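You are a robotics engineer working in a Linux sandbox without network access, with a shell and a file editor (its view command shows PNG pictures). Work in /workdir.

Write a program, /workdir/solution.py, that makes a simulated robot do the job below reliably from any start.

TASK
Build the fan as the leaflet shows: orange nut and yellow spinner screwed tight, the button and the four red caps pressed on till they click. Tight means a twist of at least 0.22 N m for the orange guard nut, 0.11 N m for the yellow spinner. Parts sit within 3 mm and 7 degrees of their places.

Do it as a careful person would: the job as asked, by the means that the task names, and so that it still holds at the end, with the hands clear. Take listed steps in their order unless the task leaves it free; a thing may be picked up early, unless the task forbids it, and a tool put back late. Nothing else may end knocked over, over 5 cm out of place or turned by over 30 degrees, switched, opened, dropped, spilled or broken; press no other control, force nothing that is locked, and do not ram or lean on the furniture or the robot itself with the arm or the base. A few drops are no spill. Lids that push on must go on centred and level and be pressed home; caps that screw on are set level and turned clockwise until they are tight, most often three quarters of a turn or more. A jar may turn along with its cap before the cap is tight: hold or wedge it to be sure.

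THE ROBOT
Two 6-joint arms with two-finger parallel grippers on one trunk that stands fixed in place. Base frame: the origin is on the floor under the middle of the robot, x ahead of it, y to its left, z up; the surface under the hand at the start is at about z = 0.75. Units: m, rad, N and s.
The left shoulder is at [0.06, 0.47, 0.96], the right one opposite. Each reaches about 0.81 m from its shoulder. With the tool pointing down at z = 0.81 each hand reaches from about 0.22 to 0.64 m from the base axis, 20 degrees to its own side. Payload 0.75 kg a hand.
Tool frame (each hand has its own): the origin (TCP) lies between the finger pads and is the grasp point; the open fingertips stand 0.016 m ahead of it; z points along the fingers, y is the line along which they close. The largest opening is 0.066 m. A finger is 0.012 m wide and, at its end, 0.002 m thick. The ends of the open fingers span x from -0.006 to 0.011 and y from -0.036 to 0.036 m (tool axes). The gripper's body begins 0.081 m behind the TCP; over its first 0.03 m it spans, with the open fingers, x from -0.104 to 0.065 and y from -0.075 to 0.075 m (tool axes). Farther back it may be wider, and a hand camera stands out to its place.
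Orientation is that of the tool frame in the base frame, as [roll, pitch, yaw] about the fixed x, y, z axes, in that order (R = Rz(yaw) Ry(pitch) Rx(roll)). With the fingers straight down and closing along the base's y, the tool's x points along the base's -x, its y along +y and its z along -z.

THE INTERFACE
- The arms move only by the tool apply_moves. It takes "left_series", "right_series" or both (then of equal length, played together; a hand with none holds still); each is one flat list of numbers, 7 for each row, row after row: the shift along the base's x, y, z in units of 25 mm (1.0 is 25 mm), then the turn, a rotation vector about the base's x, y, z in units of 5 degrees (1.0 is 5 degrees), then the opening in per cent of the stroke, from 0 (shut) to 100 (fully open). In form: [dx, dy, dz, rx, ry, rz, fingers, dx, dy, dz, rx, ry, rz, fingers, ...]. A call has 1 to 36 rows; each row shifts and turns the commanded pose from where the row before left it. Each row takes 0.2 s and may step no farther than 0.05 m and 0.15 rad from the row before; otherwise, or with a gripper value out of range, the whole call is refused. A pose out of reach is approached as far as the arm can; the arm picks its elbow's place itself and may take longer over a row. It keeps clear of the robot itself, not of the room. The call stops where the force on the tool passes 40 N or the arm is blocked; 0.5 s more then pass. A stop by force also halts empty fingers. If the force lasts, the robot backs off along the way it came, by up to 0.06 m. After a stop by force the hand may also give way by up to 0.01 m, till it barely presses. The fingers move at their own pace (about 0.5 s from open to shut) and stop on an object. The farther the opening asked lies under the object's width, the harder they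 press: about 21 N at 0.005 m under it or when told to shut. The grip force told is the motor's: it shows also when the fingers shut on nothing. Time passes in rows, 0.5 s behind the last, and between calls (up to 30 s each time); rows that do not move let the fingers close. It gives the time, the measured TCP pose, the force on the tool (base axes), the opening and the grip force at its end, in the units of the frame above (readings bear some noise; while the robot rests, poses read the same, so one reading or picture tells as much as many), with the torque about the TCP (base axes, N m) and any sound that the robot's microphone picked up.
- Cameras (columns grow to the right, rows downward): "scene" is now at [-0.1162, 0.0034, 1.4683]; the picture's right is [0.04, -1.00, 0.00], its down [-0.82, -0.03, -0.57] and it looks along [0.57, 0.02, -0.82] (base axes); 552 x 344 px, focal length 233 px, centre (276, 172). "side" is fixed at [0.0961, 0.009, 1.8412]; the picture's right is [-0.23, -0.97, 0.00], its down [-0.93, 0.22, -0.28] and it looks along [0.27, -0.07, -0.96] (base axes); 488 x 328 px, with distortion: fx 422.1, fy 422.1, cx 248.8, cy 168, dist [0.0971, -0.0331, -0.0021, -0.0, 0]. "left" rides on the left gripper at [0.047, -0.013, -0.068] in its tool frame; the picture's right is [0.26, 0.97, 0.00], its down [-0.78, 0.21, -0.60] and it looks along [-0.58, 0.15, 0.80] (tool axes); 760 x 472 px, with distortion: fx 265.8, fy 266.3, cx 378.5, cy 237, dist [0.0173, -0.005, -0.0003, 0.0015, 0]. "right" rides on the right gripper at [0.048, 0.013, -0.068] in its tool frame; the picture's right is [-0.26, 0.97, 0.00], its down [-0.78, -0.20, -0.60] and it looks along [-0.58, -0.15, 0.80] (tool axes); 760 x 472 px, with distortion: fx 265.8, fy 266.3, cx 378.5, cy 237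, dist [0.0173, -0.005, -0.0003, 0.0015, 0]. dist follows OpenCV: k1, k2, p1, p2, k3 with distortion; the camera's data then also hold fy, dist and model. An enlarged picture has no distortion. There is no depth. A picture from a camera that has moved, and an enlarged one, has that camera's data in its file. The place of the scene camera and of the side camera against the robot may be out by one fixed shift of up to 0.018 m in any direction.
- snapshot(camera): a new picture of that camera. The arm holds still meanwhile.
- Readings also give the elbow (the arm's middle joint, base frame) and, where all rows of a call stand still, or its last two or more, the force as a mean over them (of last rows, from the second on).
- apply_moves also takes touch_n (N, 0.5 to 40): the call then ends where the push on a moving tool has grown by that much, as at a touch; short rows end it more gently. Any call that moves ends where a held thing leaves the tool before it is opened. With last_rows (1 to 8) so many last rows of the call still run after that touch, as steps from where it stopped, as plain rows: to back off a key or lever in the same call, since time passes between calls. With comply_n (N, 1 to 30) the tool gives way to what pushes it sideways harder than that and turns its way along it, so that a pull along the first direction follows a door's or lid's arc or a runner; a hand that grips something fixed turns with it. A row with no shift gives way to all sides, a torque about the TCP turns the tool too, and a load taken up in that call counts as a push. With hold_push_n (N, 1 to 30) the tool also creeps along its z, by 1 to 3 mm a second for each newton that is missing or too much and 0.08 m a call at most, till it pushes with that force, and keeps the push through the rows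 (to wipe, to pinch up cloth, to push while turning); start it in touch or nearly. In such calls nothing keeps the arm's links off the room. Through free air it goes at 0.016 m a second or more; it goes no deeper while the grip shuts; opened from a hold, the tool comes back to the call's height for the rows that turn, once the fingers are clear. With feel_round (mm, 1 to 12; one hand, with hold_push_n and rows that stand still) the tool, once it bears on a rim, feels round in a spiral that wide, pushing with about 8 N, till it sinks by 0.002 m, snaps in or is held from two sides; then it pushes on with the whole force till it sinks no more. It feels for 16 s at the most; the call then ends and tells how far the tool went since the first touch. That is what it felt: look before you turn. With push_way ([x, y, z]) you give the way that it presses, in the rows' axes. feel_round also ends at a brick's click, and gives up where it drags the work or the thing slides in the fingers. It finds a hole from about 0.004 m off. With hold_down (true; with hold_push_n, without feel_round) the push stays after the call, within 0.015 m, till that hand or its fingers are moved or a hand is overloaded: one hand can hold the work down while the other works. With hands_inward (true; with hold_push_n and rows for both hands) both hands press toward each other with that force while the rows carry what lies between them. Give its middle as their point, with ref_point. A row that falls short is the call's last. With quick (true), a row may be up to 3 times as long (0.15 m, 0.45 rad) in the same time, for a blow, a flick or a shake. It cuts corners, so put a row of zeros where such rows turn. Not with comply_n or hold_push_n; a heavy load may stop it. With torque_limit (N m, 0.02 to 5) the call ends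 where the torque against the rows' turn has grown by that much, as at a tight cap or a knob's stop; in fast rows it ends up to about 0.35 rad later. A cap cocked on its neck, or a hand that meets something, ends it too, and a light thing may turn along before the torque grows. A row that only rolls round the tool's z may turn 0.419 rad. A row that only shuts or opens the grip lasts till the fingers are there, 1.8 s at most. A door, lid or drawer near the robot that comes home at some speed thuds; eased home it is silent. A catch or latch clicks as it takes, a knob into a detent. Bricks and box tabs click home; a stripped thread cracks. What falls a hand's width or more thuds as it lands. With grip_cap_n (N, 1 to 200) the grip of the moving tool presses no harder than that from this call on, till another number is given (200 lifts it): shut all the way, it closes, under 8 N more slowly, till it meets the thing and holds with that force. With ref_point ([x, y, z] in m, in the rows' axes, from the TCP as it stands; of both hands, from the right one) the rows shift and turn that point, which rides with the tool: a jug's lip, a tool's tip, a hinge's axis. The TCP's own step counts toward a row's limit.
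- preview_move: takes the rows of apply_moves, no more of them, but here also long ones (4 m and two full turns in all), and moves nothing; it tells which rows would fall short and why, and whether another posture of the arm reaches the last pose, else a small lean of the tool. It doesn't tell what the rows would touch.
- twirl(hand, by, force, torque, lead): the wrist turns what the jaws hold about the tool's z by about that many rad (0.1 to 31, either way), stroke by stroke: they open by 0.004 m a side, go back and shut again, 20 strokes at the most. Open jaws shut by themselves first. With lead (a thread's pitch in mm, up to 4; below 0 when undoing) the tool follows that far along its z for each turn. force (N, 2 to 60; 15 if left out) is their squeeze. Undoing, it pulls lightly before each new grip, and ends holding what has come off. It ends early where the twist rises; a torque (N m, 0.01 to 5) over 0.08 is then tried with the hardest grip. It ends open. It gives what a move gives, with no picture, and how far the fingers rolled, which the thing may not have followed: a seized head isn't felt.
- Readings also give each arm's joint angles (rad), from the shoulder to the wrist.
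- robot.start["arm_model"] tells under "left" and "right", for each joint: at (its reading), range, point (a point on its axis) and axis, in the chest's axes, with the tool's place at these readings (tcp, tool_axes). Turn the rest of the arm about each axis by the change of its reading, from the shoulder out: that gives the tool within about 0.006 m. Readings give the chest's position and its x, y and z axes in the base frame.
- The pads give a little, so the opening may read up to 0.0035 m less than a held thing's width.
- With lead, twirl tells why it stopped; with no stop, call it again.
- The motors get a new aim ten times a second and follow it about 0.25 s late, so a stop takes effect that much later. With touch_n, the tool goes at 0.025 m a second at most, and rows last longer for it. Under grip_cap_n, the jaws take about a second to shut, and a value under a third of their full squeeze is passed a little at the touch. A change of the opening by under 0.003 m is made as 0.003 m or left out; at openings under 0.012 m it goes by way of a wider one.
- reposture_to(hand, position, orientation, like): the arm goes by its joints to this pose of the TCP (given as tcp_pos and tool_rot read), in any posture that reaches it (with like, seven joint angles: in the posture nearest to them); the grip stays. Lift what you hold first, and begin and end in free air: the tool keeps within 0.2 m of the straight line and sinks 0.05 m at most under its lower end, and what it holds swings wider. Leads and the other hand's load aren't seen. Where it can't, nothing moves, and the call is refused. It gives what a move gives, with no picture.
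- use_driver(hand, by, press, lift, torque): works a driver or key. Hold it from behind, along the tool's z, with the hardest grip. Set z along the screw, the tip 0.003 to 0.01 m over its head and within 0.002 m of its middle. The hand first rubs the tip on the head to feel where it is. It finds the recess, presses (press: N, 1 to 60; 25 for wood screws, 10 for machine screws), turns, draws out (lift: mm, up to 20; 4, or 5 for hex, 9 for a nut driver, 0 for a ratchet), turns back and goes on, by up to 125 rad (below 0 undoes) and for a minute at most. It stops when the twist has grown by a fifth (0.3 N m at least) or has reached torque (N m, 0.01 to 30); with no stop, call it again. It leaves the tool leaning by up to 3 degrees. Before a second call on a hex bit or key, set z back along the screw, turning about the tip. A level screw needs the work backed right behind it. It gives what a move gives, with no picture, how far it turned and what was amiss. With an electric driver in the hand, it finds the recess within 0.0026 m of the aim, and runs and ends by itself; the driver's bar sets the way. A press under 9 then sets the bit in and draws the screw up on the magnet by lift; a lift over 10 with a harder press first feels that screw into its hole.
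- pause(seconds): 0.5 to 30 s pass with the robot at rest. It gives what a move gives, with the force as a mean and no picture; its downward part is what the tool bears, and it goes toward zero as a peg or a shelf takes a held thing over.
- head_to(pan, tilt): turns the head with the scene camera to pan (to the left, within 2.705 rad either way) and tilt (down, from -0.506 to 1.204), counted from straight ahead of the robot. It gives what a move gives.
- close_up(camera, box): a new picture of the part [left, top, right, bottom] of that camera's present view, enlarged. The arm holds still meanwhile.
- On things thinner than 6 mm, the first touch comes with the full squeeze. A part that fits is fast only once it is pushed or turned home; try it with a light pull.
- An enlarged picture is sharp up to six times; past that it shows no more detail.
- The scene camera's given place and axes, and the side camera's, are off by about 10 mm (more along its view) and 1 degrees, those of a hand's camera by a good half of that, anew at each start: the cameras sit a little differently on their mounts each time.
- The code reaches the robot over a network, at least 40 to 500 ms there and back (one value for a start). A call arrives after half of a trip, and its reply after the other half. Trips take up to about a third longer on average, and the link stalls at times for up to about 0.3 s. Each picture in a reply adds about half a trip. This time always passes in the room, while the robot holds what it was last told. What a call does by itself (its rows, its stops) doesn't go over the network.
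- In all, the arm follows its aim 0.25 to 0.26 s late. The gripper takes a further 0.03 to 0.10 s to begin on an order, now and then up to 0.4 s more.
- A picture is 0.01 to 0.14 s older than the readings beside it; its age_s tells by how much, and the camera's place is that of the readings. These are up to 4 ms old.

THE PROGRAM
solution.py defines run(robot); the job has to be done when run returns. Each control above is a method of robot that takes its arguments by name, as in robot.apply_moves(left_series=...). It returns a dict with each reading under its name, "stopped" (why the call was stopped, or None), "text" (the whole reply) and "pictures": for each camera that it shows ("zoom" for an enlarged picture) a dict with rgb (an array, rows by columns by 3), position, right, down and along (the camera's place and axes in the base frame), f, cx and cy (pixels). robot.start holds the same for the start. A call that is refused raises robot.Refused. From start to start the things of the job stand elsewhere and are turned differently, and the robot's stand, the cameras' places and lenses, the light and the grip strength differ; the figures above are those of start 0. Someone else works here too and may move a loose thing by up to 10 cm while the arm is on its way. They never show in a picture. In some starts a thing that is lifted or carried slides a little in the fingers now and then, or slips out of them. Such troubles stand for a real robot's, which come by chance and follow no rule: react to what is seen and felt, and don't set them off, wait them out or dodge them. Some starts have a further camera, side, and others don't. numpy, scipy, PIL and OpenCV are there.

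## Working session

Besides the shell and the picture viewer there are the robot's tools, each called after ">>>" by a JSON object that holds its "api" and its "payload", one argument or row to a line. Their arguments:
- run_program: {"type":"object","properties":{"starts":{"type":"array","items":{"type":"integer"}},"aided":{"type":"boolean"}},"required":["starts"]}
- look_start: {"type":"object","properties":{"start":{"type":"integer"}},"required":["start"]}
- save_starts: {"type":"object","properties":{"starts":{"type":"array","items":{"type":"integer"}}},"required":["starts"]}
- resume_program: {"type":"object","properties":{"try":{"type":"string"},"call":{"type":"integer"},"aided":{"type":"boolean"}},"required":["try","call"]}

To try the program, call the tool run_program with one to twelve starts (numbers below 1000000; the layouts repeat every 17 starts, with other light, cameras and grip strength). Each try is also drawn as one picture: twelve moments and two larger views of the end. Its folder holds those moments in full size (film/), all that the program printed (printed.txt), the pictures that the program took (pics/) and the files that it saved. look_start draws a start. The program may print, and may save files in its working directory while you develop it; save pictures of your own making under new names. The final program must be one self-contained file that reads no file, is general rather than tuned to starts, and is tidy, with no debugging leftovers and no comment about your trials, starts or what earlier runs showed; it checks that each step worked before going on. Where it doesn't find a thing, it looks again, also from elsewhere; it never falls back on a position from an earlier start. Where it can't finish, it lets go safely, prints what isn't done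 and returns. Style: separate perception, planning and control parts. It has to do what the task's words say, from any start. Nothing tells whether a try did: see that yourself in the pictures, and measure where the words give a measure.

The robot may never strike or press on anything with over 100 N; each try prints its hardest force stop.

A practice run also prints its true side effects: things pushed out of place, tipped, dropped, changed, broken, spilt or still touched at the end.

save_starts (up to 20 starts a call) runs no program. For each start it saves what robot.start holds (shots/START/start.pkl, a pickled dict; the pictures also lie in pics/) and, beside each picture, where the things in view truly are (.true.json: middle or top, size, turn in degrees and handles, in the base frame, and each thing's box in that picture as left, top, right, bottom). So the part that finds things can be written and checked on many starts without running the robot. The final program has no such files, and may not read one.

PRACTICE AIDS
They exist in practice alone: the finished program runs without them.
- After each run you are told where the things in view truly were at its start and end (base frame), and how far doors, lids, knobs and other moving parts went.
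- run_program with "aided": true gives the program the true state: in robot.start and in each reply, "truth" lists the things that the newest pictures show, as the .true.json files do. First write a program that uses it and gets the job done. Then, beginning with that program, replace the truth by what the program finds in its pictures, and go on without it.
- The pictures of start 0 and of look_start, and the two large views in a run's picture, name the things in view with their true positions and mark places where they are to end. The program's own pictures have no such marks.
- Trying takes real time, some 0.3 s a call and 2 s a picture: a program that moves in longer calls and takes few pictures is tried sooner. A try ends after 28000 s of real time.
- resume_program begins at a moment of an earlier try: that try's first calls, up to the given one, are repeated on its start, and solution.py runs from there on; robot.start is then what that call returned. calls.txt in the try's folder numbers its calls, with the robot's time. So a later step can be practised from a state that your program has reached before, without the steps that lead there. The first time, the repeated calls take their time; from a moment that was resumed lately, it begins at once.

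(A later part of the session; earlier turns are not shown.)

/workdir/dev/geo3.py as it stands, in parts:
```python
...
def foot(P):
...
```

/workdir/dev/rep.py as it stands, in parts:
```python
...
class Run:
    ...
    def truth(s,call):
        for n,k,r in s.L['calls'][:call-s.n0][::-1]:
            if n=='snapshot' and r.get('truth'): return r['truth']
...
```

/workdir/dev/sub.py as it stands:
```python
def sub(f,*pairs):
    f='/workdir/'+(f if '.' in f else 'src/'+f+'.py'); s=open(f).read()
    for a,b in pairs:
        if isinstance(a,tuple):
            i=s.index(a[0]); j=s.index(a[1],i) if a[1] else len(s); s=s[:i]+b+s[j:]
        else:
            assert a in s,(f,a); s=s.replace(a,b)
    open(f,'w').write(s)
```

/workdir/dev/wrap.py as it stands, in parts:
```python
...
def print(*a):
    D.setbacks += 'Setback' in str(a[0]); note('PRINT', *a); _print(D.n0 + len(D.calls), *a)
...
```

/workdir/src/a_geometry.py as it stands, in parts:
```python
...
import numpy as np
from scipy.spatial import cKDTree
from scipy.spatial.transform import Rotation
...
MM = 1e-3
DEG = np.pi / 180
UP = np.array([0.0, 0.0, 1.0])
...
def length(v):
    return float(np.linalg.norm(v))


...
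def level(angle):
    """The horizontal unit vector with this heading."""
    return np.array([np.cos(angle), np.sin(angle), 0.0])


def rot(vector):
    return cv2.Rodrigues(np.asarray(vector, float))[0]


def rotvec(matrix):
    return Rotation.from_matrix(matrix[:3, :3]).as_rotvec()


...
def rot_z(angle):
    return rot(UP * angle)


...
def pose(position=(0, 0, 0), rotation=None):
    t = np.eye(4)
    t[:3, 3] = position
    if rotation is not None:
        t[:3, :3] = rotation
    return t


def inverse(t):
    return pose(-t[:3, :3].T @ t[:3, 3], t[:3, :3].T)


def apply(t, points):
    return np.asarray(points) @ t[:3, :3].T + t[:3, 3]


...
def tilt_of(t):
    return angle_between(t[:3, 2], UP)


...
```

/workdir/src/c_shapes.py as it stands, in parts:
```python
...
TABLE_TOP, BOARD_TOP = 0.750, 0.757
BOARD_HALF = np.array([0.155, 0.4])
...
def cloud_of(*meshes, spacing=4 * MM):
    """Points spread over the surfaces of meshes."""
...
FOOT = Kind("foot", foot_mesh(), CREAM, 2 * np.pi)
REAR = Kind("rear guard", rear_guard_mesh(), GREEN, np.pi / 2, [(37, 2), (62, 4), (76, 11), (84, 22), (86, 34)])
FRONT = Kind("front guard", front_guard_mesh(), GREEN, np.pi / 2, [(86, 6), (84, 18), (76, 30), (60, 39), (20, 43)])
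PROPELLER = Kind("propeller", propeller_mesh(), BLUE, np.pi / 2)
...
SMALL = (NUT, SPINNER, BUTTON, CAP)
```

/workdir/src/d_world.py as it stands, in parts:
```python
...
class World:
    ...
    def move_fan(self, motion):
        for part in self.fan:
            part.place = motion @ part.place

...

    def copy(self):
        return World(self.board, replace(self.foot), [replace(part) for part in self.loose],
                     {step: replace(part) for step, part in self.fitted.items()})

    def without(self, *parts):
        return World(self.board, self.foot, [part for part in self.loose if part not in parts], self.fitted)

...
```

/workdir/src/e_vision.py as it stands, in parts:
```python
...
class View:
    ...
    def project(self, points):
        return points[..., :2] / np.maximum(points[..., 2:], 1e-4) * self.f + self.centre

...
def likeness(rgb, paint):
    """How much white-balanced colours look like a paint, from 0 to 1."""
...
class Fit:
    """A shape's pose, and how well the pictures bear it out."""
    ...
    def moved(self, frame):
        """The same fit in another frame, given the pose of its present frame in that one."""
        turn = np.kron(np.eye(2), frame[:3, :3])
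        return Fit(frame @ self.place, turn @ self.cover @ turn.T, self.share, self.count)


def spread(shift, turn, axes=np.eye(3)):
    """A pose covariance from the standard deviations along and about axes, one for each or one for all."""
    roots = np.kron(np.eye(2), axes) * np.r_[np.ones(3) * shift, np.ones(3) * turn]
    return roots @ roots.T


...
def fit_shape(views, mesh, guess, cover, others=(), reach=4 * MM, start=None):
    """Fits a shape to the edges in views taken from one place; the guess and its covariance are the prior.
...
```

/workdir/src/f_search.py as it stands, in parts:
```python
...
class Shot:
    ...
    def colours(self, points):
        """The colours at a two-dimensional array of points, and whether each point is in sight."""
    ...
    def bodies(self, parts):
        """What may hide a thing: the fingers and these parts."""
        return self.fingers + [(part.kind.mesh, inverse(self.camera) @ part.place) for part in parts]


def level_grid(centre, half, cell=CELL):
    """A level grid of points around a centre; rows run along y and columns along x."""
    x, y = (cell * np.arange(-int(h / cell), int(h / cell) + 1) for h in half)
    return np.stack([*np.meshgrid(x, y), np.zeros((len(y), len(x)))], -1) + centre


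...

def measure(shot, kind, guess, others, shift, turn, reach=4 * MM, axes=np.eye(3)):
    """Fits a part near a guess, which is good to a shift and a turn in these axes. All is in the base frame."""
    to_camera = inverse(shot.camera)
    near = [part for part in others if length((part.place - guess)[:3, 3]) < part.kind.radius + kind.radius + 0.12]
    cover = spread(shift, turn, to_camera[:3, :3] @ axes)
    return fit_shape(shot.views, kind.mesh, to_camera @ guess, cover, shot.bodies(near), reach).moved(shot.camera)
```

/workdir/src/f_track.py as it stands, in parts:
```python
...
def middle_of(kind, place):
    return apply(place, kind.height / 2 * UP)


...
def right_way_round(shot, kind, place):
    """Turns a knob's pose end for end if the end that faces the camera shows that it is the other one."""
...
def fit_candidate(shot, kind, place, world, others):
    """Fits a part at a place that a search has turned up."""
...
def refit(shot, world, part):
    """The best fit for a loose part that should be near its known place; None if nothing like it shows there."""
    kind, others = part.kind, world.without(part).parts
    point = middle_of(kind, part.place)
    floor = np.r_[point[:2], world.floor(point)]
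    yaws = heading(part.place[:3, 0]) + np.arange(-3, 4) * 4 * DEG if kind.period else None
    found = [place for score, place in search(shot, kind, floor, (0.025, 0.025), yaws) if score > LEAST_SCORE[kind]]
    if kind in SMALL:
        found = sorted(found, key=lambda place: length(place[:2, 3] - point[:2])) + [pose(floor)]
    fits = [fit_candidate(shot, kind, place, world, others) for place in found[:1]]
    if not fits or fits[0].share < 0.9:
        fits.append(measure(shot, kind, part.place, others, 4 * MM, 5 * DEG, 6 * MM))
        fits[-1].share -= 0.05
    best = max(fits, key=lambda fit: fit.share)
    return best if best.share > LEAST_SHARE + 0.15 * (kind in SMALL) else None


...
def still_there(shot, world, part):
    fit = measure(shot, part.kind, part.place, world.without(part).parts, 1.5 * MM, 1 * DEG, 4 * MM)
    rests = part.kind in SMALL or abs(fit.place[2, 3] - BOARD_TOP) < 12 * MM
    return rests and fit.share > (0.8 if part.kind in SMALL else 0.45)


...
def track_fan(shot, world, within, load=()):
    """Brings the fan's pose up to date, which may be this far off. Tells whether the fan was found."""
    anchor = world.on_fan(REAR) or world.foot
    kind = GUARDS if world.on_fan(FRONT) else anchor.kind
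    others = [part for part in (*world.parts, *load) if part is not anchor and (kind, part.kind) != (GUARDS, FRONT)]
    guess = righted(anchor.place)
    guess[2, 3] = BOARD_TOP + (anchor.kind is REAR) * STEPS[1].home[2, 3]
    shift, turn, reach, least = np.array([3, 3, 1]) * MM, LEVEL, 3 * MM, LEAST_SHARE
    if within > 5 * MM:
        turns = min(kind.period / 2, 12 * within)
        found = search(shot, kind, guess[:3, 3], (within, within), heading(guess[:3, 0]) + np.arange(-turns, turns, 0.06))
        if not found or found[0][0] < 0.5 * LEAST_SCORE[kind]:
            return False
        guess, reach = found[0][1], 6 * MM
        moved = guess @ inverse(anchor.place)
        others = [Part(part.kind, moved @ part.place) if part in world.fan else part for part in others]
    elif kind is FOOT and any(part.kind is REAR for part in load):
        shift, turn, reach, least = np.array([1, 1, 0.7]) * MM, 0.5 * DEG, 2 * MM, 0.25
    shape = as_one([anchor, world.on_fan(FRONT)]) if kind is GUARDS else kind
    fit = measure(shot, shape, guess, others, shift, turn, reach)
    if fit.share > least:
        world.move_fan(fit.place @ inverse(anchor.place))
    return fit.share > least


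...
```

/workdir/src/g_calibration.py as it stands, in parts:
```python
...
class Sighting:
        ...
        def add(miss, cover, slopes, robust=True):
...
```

```bash
cd /workdir && cat > src/f_void.py <<'E'

# ======================================================================================
# Perception: finding a part that has fallen onto something
# ======================================================================================

VOXEL = 5 * MM


def paint_votes(shot, paint, points, parts):
    """How much each of an array of points shows a paint that these known parts do not account for."""
    view, flat = shot.views[0], points.reshape(-1, points.shape[-2], 3)
    known = np.zeros(view.rgb.shape[:2], np.uint8)
    for part in parts:
        mesh = part.kind.mesh
        quads = apply(inverse(shot.camera) @ part.place, mesh.points)[mesh.faces[mesh.paints == paint]]
        for quad in view.project(quads[quads[..., 2].min(1) > 0.02]):
            cv2.fillConvexPoly(known, np.round(quad).astype(np.int32), 1)
    pixels = view.project(apply(inverse(shot.camera), flat)).astype(np.float32)
    known = cv2.remap(cv2.dilate(known, np.ones((3, 3))), pixels, None, cv2.INTER_NEAREST)
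    rgb, seen = shot.colours(flat)
    return (likeness(rgb, paint) * seen * (known == 0)).reshape(points.shape[:-1])


def attitudes(kind, steepest, spacing):
    """Rotations, about evenly spaced, that lean a part by up to an angle."""
    leans = [level(way) * lean for lean in np.arange(0, steepest + 1e-6, spacing)
             for way in np.linspace(0, 2 * np.pi, max(1, round(2 * np.pi * np.sin(lean) / spacing)), endpoint=False)]
    return [rot(lean) @ rot_z(yaw) for lean in leans for yaw in np.arange(0, kind.period or 0.1, 15 * DEG)]


def stray_places(shots, world, kind, centre):
    """Poses, likeliest first, at which several shots agree on a part somewhere over the table."""
    half = np.array([0.3, 0.6]) if kind in SMALL else np.full(2, 0.2 + kind.radius / 2)
    layer = level_grid(np.r_[centre[:2], TABLE_TOP], half, VOXEL)
    points = layer + np.arange(56)[:, None, None, None] * VOXEL * UP
    votes = sum(paint_votes(shot, kind.paint, points, world.parts) for shot in shots)
    votes *= apply(inverse(world.board), layer)[..., 0] < BOARD_HALF[0] + 0.03
    spectrum, cloud, found = fft.rfftn(votes.astype(np.float32)), cloud_of(kind.mesh), []
    for rotation in [np.eye(3)] if kind in SMALL else attitudes(kind, 60 * DEG, 12 * DEG):
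        shape = np.zeros(votes.shape, np.float32)
        np.add.at(shape, tuple(np.round(cloud @ rotation.T / VOXEL).astype(int).T[::-1]), 1 / len(cloud))
        scores = fft.irfftn(spectrum * fft.rfftn(shape).conj(), votes.shape)
        for _ in range(3 if kind in SMALL else 1):
            best = np.unravel_index(np.argmax(scores), scores.shape)
            found.append((float(scores[best]), pose(points[best], rotation)))
            scores[tuple(slice(max(0, k - 8), k + 9) for k in best)] = 0
    return [place for score, place in sorted(found, key=lambda pair: -pair[0]) if score > 0.6]


def all_ways_round(kind, middle):
    return [pose(middle - kind.height / 2 * turn[:, 2], turn) for turn in attitudes(kind, 90 * DEG, 30 * DEG)]


def fit_stray(shots, world, kind, guesses):
    """The pose near one of several guesses that all shots bear out best; None if none of them shows the part."""
    best, best_share = None, 0.35 if kind is FRONT else 0.5
    for place in guesses:
        cover, fits = spread(5 * MM, 15 * DEG), []
        for reach, shot in itertools.product((8 * MM, 3 * MM), shots):
            fit = measure_with(shot, kind, place, world.parts, cover, reach)
            if fit.count > 20:
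                place, cover = fit.place, fit.cover + spread(1.5 * MM, 2 * DEG)
            fits.append(fit)
        shares = sorted(fit.share for fit in fits[len(shots):] if fit.count > 20)
        if len(shares) > 1 and np.mean(shares[-3:]) > best_share:
            best, best_share = place, np.mean(shares[-3:])
    if best is not None and kind in SMALL:
        for shot in shots:
            best = right_way_round(shot, kind, best)
    return best
E
git mv 2>/dev/null; mv src/f_void.py src/f_unseated.py; cat > tmp/e.py <<'E'
exec(open('/workdir/dev/sub.py').read())
sub('a_geometry',("from scipy.spatial import cKDTree","from scipy import fft\nfrom scipy.spatial import cKDTree"),
("def apply(t, points):",'''def squared(t):
    """The pose with the rounding errors taken out of its rotation."""
    return pose(t[:3, 3], rot(rotvec(t)))


def apply(t, points):'''))
sub('d_world',("part.place = motion @ part.place","part.place = squared(motion @ part.place)"),
("""    def copy(self):""",'''    def is_astray(self, part):
        """Whether a loose part rests on another one."""
        leans = part.kind not in SMALL and tilt_of(part.place) > 8 * DEG
        return leans or apply(part.place, part.kind.mesh.points)[:, 2].min() > BOARD_TOP + 5 * MM

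    def copy(self):'''))
sub('f_search',(("def measure(",None),'''def measure_with(shot, kind, guess, others, cover, reach):
    """Fits a part near a guess that has this covariance. All is in the base frame."""
    near = [part for part in others if length((part.place - guess)[:3, 3]) < part.kind.radius + kind.radius + 0.12]
    prior = Fit(guess, cover, 0.0, 0).moved(inverse(shot.camera))
    return fit_shape(shot.views, kind.mesh, prior.place, prior.cover, shot.bodies(near), reach).moved(shot.camera)


def measure(shot, kind, guess, others, shift, turn, reach=4 * MM, axes=np.eye(3)):
    """Fits a part near a guess that is good to a shift and a turn in these axes."""
    return measure_with(shot, kind, guess, others, spread(shift, turn, axes), reach)
'''))
sub('f_track',("""    rests = part.kind in SMALL or abs(fit.place[2, 3] - BOARD_TOP) < 12 * MM
    return rests and fit.share > (0.8 if part.kind in SMALL else 0.45)
""","""    return fit.share > (0.7 if part.kind in SMALL else 0.35 if part.kind is FRONT else 0.5)
"""),
("""    fits = [fit_candidate(shot, kind, place, world, others) for place in found[:1]]""",
"""    fits = [fit_candidate(shot, kind, place, world, others) for place in found[:1] if not world.is_astray(part)]"""),
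("""    if fit.share > least:
        world.move_fan(fit.place @ inverse(anchor.place))
    return fit.share > least
""","""    if fit.share < least or fit.count < 40:
        return False
    world.move_fan(fit.place @ inverse(anchor.place))
    return True
"""),
("""    elif kind is FOOT and any(part.kind is REAR for part in load):""","""    elif any(part.kind in (REAR, FRONT) for part in load):"""))
E
python tmp/e.py; cat > tmp/a.py <<'E'
exec(open('/workdir/dev/rep.py').read())
def sh(k,p): return '%s %s tilt %.0f'%(k.name,middle_of(k,p)*1e3,tilt_of(p)/DEG)
for run,kind,a,b in (('054_start2',PROPELLER,517,546),('054_start0',FRONT,780,809)):
    r=Run(run); calls=[d['state']['call'] for d in r.L['shots'] if a<=d['state']['call']<=b]; S=[r.shot(c) for c in calls]
    print([(c,s.camera[:3,3].round(2).tolist()) for c,(j,s) in zip(calls,S)])
    W=S[0][0].world if kind is PROPELLER else r.shot(694)[0].world
    W=W.without(*[p for p in W.loose if p.kind is kind]); W.move_fan(np.eye(4)); c=W.foot.place[:3,3]
    shots=[S[0][1]]+sorted([s for j,s in S[1:]],key=lambda s:length(s.camera[:2,3]-c[:2]))[:3]
    t=time.time(); P=stray_places(shots,W,kind,c); print(time.time()-t,len(P),[sh(kind,p) for p in P[:5]])
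    t=time.time(); p=fit_stray(shots,W,kind,P[:10]); print(time.time()-t,p is not None and sh(kind,p))
    print([(t['centre'],t.get('tilt')) for t in r.truth(calls[0]) if kind.name in t['name']])
    if p is not None: print([(round(f.share,2),f.count) for f in [measure(s,kind,p,W.parts,.002,.03) for s in shots]])
E
python tmp/a.py
```

```text
[(517, [-0.14, 0.01, 1.5]), (519, [0.32, -0.25, 1.05]), (521, [0.35, -0.1, 1.06]), (524, [0.31, 0.33, 1.05]), (526, [0.29, 0.44, 1.05]), (529, [0.52, -0.3, 1.06]), (531, [0.47, -0.16, 1.06]), (534, [0.39, 0.14, 1.05]), (536, [0.44, 0.31, 1.06]), (539, [0.37, -0.05, 1.06]), (541, [0.29, 0.02, 1.07]), (544, [0.49, 0.4, 1.06]), (546, [0.42, 0.59, 1.06])]
3.601069688796997 510 ['propeller [460.069   8.03  884.368] tilt 48', 'propeller [465.069   8.03  879.368] tilt 48', 'propeller [460.069   8.03  884.368] tilt 48', 'propeller [470.069   8.03  879.368] tilt 48', 'propeller [461.807   3.049 882.   ] tilt 60']
7.4944117069244385 False
[([0.437, 0.011, 0.909], 5)]
[(782, [-0.12, -0.0, 1.49]), (784, [0.27, -0.36, 1.05]), (786, [0.3, -0.22, 1.04]), (789, [0.29, 0.24, 1.06]), (791, [0.25, 0.38, 1.06]), (794, [0.45, -0.44, 1.05]), (796, [0.5, -0.23, 1.05]), (799, [0.31, 0.04, 1.06]), (801, [0.35, 0.19, 1.07]), (804, [0.34, -0.17, 1.05]), (807, [0.48, 0.26, 1.07]), (809, [0.43, 0.47, 1.07])]
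8.6098153591156 0 []
5.0067901611328125e-06 False
[([0.386, -0.045, 0.93], 5)]
```

```bash
cd /workdir; wc -l src/*; ls; ls dev
```

```text
   134 src/a_geometry.py
    73 src/b_mesh.py
   125 src/c_shapes.py
   105 src/d_kin.py
   118 src/d_world.py
   236 src/e_vision.py
   122 src/f_search.py
   219 src/f_track.py
    70 src/f_unseated.py
   129 src/g_calibration.py
   125 src/h_room.py
   272 src/i_holds.py
   164 src/j_station.py
   195 src/k_arm.py
   173 src/l_crew.py
   310 src/m_skills.py
   129 src/n_job.py
  2699 total
dev
pics
runs
shots
solution.py
src
start0
tmp
aims.py
aims2.py
aims3.py
aims4.py
body.py
build.py
c1.py
c2.py
cal16.py
ctl0.py
e1.py
e10.py
e2.py
e3.py
e4.py
e5.py
e6.py
e7.py
e8.py
e9.py
foot2.py
fr.py
fr2.py
fr3.py
fr4.py
fr5.py
fr6.py
fr7.py
fr8.py
geo.py
geo1.py
geo2.py
geo3.py
geo4.py
geo5.py
geo6.py
h0.py
h0x.py
kin1.py
kin_old.py
lay.py
lib0.py
mk0.py
mont.py
off.py
p1.py
p10.py
p11.py
p12.py
p13.py
p14.py
p15.py
p16.py
p17.py
p2.py
p3.py
p4.py
p5.py
p6.py
p7.py
p8.py
p9.py
plan1.py
plot.py
rep.py
s1.py
sub.py
t1.py
t2.py
tr.py
twist.py
v1.py
v2.py
v3.py
view.py
wrap.py
x_body.py
x_feel.py
```

```bash
cd /workdir; cat src/n_job.py
```

```text
# ======================================================================================
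# Control: the job
# ======================================================================================

MOST_ACTIONS = 70
MOST_SETBACKS = 16


class Job(Hands):
    """Works through the leaflet, and picks up again after setbacks."""

    def __init__(self, robot):
        super().__init__(robot)
        self.station = None         # where the fan is to be built
        self.surveyed = False

    @property
    def undone(self):
        return [self.pending] * bool(self.pending) + (self.world.steps_left if self.world else STEPS)

    def next_transfer(self):
        world, kind = self.world, self.world.steps_left[0].kind
        if not any(part.kind is kind for part in world.loose):
            raise Setback(f"the {kind.name} is nowhere to be seen")
        if self.station is not None:
            if stands_at(world, self.station):
                self.station = world.foot.place
            plan = plan_next(self.chains, world, self.station)
            if plan.part:
                return plan
        self.station = plan_station(self.chains, world)
        plan = plan_next(self.chains, world, self.station)
        if not plan.part:
            raise Setback(f"no way is found to fit the {kind.name}")
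        return plan

    def secure(self, step):
        """Looks at a part on its seat, and screws or presses it home if it is not there yet."""
        height = self.height_on_seat(step)
        if height is None:
            self.pending = None
            raise Setback(f"the {step.kind.name} is not on its seat")
        if self.fast and height < max(2.5 * MM, 3.5 * MM * (not step.rest)):
            self.pending = None
        elif step.twist:
            self.screw_on(step)
        else:
            self.push_on(step)

    def act(self):
        """Does the next thing that is due."""
        if self.load:
            return self.put_back()
        if not self.surveyed:
            self.survey()
            self.surveyed = True
        if self.pending:
            return self.secure(self.pending)
        for part in self.world.loose:
            if part.kind in SMALL and tilt_of(part.place) > 6 * DEG and not part.inspected:
                return self.inspect(part)
        plan = self.next_transfer()
        if plan.part in self.world.fan:
            self.drag(plan)
        elif self.take(plan):
            if plan.step:
                self.bring_home(plan.step)
            else:
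                self.set_down(plan.spot, plan.hold)

    def put_back(self):
        """Returns the part in the hand to where it was taken from, or lets it be if that fails."""
        load = self.load
        self.surveyed = False
        try:
            self.set_down(load.origin, inverse(load.held))
        finally:
            if self.load:
                self.let_go(load.arm, FULL_OPENING)

    def recover(self):
        """Frees the hands from whatever they were at."""
        self.surveyed = False
        if self.load and not self.load.arm.holds(self.load.kind):
            self.load = None
        obstacles = Obstacles(self.world)
        for arm in self.arms.values():
            if self.load and arm is self.load.arm:
                arm.ease()
                self.lift_clear()
            elif obstacles.room(arm.chain, arm.tool, arm.opening) < 10 * MM:
                self.let_go(arm, min(FULL_OPENING, arm.opening + 8 * MM))

    def work(self):
        setbacks, troubled = 0, False
        for _ in range(MOST_ACTIONS):
            if not self.undone or setbacks > MOST_SETBACKS:
                break
            try:
                if troubled:
                    troubled = False
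                    self.recover()
                self.act()
            except Setback as setback:
                print(f"Setback: {setback}.")
                setbacks, troubled = setbacks + 1, True

    def finish(self):
        """Leaves nothing in the hands and takes them clear of the work."""
        self.recover()
        if self.load:
            self.put_back()
        for arm in self.arms.values():
            self.park(arm)


def run(robot):
    job = Job(robot)
    try:
        job.begin()
        job.work()
        job.finish()
    except Setback as setback:
        print(f"Stopped: {setback}.")
    if job.undone:
        print("Not done: " + ", ".join(step.kind.name for step in job.undone) + ".")
    else:
        print("The fan is built.")
```

```bash
cd /workdir; cat src/m_skills.py
```

```text
# ======================================================================================
# Control: handling the parts
# ======================================================================================

SEATING_TRIES = 5
WOUND_BACK, STROKE = -2.75, 5.2     # the wrist's angle before a stroke of screwing, and the stroke
MOST_STROKES = 12


@dataclass
class Load:
    """A part in a hand."""
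    arm: Arm
    part: Part
    held: np.ndarray        # its pose in the tool frame
    origin: np.ndarray      # where it was taken from

    @property
    def kind(self):
        return self.part.kind

    @property
    def place(self):
        return self.arm.tool @ self.held

    @property
    def cloud(self):
        return apply(self.held, self.kind.cloud[::3])


class Hands(Crew):
    """The single actions of the job. Each one checks its result and raises a Setback if that is amiss."""
    load = None
    pending = None      # the step whose part is on its seat but has not yet been seen to be home
    fast = False        # whether that part needs no more screwing or pressing

    def find_fan(self, shot, load=(), world=None):
        if not any(track_fan(shot, world or self.world, within, load) for within in (4 * MM, 25 * MM, 120 * MM)):
            raise Setback("the fan is not where it was")

    def find_again(self, arm, part):
        """Measures a part from close by. Tells whether it lies as it was thought to."""
        world, before = self.world, part.place
        shot = self.look(arm, around(part.kind, part.place, 20 * MM))
        if part in world.fan:
            self.find_fan(shot)
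        else:
            part.place = refind(shot, world, part)
            if part.place is None:
                world.forget(part)
                raise Setback(f"the {part.kind.name} is not where it was")
        change = difference(part.place, before)
        unchanged = length(change[:3]) < 10 * MM and length(change[3:]) < 8 * DEG
        part.inspected &= unchanged
        return unchanged

    def inspect(self, part):
        """Looks closely at a small part that does not stand upright, to see how it rests and which end is which."""
        for _ in range(2):
            axis = part.place[:3, 2] if abs(part.place[2, 2]) < 0.5 else None
            if self.find_again(self.bring_eye_to(middle_of(part.kind, part.place), axis), part) or tilt_of(part.place) < 1:
                break
        part.inspected = True

    def grasp(self, plan):
        """Shuts a hand on a part. If the part turns out to lie otherwise, it only notes that and gives False."""
        arm, part = self.arms[plan.side], plan.part
        self.travel(arm, backed(part.place @ plan.hold, LOOK_BACK), GRIPS[part.kind].wide)
        if not self.find_again(arm, part):
            return False
        goal = part.place @ plan.hold
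        if arm.approach(goal, way=goal[:3, 2]) > 3 * MM:
            raise Setback(f"the fingers did not get round the {part.kind.name}")
        arm.shut()
        if not arm.holds(part.kind):
            raise Setback(f"the fingers shut to {arm.opening / MM:.0f} mm on the {part.kind.name}")
        return True

    def take(self, plan):
        """Lifts a part and measures how it lies in the hand."""
        if not self.grasp(plan):
            return False
        arm, part = self.arms[plan.side], plan.part
        held = inverse(arm.tool) @ part.place
        held = shifted(held, [0, inverse(plan.hold)[1, 3] - held[1, 3], 0])
        self.world.forget(part)
        self.load = Load(arm, part, held, part.place)
        self.lift_clear()
        self.watch_load()
        return True

    def lift_clear(self):
        """Raises the part in the hand straight up, off the board or out of whatever it stands in."""
        load, arm, cloud = self.load, self.load.arm, self.world.cloud()
        around_it = cloud[np.linalg.norm(cloud[:, :2] - load.place[:2, 3], axis=1) < load.kind.radius + 3 * MM]
        height = max(45 * MM, around_it[:, 2].max(initial=0) + 12 * MM - load.place[2, 3])
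        top = arm.chain.drawn_in(lifted(arm.tool, min(height, 90 * MM)))
        arm.move(lifted(arm.tool, 15 * MM), 0.3)
        arm.move(top)

    def watch_load(self, *subjects):
        """Checks that the part is still in the hand and measures how it lies there."""
        load = self.load
        if not load.arm.holds(load.kind):
            raise Setback(f"the {load.kind.name} has slipped out of the fingers")
        shot = self.look(load.arm, np.vstack([around(load.kind, load.place, 8 * MM), *subjects]))
        held = held_pose(shot, load.kind, load.held, self.world.parts)
        if held is None:
            raise Setback(f"the {load.kind.name} does not show in the hand")
        load.held, load.part.place = held, shot.tool @ held
        return shot

    def carry(self, place):
        load = self.load
        self.travel(load.arm, load.arm.chain.drawn_in(place @ inverse(load.held)), load=load.cloud)

    def let_go(self, arm, opening):
        """Opens the fingers and draws them off the part."""
        arm.ease()
        arm.open_to(opening)
        self.load = None
        arm.move(backed(arm.tool, 20 * MM), 0.3)
        arm.move(arm.chain.drawn_in(backed(arm.tool, LOOK_BACK - 20 * MM)))

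    def set_down(self, spot, hold):
        """Leaves the part in the hand at a spot on the board."""
        load = self.load
        arm, part = load.arm, load.part
        self.travel(arm, arm.chain.drawn_in(lifted(spot @ hold, 35 * MM)), load=load.cloud)
        self.watch_load()
        goal = plan_lowering(arm.chain, self.world, load.kind, spot, hold, load.held)
        arm.approach(lifted(goal, 4 * MM), load.held[:3, 3])
        arm.push(2)
        part.place = settled(part.kind, load.place)
        self.let_go(arm, GRIPS[part.kind].wide)
        self.world.loose.append(part)
        self.find_again(arm, part)

    def drag(self, plan):
        """Draws the fan along the board, taking some of its weight so that its feet slide."""
        before = plan.part.place
        if not self.grasp(plan):
            return
        arm = self.arms[plan.side]
        start = arm.tool
        goal = plan.spot @ inverse(before) @ start
        try:
            for _ in range(7):
                if arm.miss(start)[2] > -4 * MM:
                    arm.nudge(np.r_[7 * MM * UP, 0, 0, 0])
            for tool in waypoints(start, goal, int(length(arm.miss(goal)) / (15 * MM)) + 3)[1:] + [goal]:
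                step = difference(lifted(tool, 4 * MM), arm.tool)
                arm.nudge(step * min(1, 25 * MM / length(step[:3])))
                if not arm.holds(plan.part.kind):
                    raise Setback("the fan has slipped out of the fingers")
        finally:
            motion = difference(arm.tool, start) * [1, 1, 0, 0, 0, 1]
            self.world.move_fan(nudged(plan.part.place, motion) @ inverse(plan.part.place))
        arm.ease()
        self.let_go(arm, GRIPS[plan.part.kind].wide)
        self.find_fan(self.look(arm))

    def sight_seat(self, step):
        """Measures the part in the hand and the fan in the same pictures."""
        frame = around(CAP, lifted(self.world.seat(step), max(0.0, step.entry - CAP.height)))
        self.find_fan(self.watch_load(frame), [self.load.part])

    def choose_turn(self, step):
        turn = plan_seating(self.load.arm.chain, self.world, step, self.load.held)
        if turn is None:
            raise Setback(f"the {step.kind.name} cannot be brought to its seat as it lies in the hand")
        return turn

    def hand_at_seat(self, step, turn):
        return self.world.seat(step) @ turn @ inverse(self.load.held)

    def insert(self, step, turn):
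        """Lowers the part in the hand onto its seat. Gives how high over its home it has come to rest."""
        arm, point = self.load.arm, self.load.held[:3, 3]
        arm.approach(lifted(self.hand_at_seat(step, turn), step.entry + HOVER), point)
        self.sight_seat(step)
        goal = self.hand_at_seat(step, turn)
        arm.creep(lifted(goal, step.entry + 2 * MM), point)
        if step.kind is REAR:
            if arm.creep(lifted(goal, -1.5 * MM), point, press=7 * MM) < 6 * MM:
                arm.shuffle(self.world.foot.place)
        elif step.kind is PROPELLER:
            arm.push(step.push, 3.0)
            if -arm.miss(goal, point)[2] > step.entry / 2:
                arm.feel_in(step.push)
        else:
            arm.feel_in(step.push)
        return -arm.miss(goal, point)[2]

    def press(self, arm, step, clicks):
        """Pushes down ever harder until there are more clicks than this."""
        for extra in (2, 6):
            if self.link.clicks == clicks:
                arm.push(step.push + extra, 2.4)

    def bring_home(self, step):
        """Puts the part in the hand on its seat, clicks it on if it clicks, and lets go."""
        load, world = self.load, self.world
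        arm, clicks = load.arm, self.link.clicks
        self.carry(lifted(world.seat(step) @ self.choose_turn(step), step.over + HOVER + 22 * MM))
        self.sight_seat(step)
        turn = self.choose_turn(step)
        for _ in range(SEATING_TRIES):
            self.carry(lifted(world.seat(step) @ turn, step.over + HOVER + 22 * MM))
            if self.insert(step, turn) < (step.entry + step.rest) / 2 or self.link.clicks > clicks:
                break
            self.lift_clear()
        else:
            raise Setback(f"the {step.kind.name} does not go onto its seat")
        if step.clicks:
            self.press(arm, step, clicks)
        load.part.place = load.place if step.kind is PROPELLER else load.place @ inverse(turn)
        world.fit(load.part, step)
        self.pending, self.fast = step, not step.twist and (not step.clicks or self.link.clicks > clicks)
        self.let_go(arm, GRIPS[step.kind].loose)

    def height_on_seat(self, step):
        """How high over its home a fitted part sits; None if it is off its seat, and then it counts as loose again."""
        part, below = self.world.fitted[step], self.world.up_to(step)
        arm = self.eye_on(middle_of(step.kind, part.place))
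        shot, before = self.look(arm, around(step.kind, part.place, 15 * MM)), below.foot.place
        self.find_fan(shot, [part], below)
        seat = below.seat(step)
        over = inverse(seat) @ below.foot.place @ inverse(before) @ part.place
        place = seated_pose(shot, below, step, seat @ pose(over[2, 3] * UP, rot_z(heading(over[:3, 0]))))
        if place is not None:
            part.place, error = place, inverse(seat) @ place
            if is_seated(step, error):
                if step.kind is REAR:
                    self.world.centre_under_guard()
                return error[2, 3]
            self.world.loose.append(part)
        del self.world.fitted[step]
        return None

    def centre_over(self, arm, step):
        """Brings the open fingers down around a part on the shaft, with the wrist wound back."""
        goal = screwing_pose(arm.chain, step, self.world.foot.place, WOUND_BACK)
        self.travel(arm, lifted(goal, SCREW_LOOK), GRIPS[step.kind].wide)
        self.find_fan(self.look(arm, around(step.kind, self.world.fitted[step].place, 15 * MM)))
        goal = screwing_pose(arm.chain, step, self.world.foot.place, WOUND_BACK)
        if arm.approach(goal) > 3 * MM:
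            raise Setback(f"the fingers did not get round the {step.kind.name}")
        arm.ease()
        return goal

    def run_down(self, arm, step, idle):
        """One stroke with a soft grip. Tells whether the part has come up snug."""
        arm.shut(SOFT_GRIP)
        if not arm.holds(step.kind):
            raise Setback(f"the fingers shut to {arm.opening / MM:.0f} mm on the {step.kind.name}")
        for _ in range(4):
            arm.roll(STROKE / 4)
            if arm.twist > idle + 0.08:
                return True
        return False

    def tighten(self, arm, step, idle):
        """One stroke with the full grip, in small steps. Tells whether the part is tight."""
        arm.shut()
        while arm.angles[5] < WOUND_BACK + STROKE:
            arm.roll(0.03 if arm.twist > idle + 0.08 else 0.1)
            if arm.twist > idle + step.twist:
                return True
        return False

    def screw_on(self, step):
        """Screws a part on that sits on the start of its thread."""
        arm = min(self.arms.values(), key=lambda arm: screwing_cost(arm.chain, step, self.world.foot.place))
        goal, snug, idles = self.centre_over(arm, step), False, []
        for stroke in range(MOST_STROKES):
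            arm.roll(0.15)
            idles.append(arm.twist)
            idle = np.median(idles)
            if snug or stroke >= 8:
                if self.tighten(arm, step, idle):
                    self.fast = True
                    return self.let_go(arm, GRIPS[step.kind].wide)
                snug = False
            else:
                snug = self.run_down(arm, step, idle)
            arm.open_to(GRIPS[step.kind].wide)
            arm.roll(WOUND_BACK - arm.angles[5])
            miss = arm.miss(goal)
            if length(miss[:2]) > 2 * MM or abs(miss[2]) > 2.5 * MM:
                goal = self.centre_over(arm, step)
        raise Setback(f"the {step.kind.name} does not come tight")

    def push_on(self, step):
        """Presses a part on with the shut fingertips."""
        part, clicks = self.world.fitted[step], self.link.clicks
        plan = plan_push(self.chains, self.world, step)
        if not plan.part:
            raise Setback(f"the top of the {step.kind.name} cannot be reached")
        arm = self.arms[plan.side]
        self.travel(arm, arm.chain.drawn_in(lifted(self.world.seat(step) @ plan.hold, 30 * MM)), GRIPS[step.kind].wide)
        self.find_fan(self.look(arm, around(step.kind, part.place)))
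        goal = self.world.seat(step) @ plan.hold
        arm.shut()
        arm.approach(lifted(goal, step.rest + 2 * MM))
        self.press(arm, step, clicks)
        self.fast = True
        arm.move(arm.chain.drawn_in(lifted(arm.tool, 30 * MM)))
        arm.open_to(GRIPS[step.kind].wide)
```

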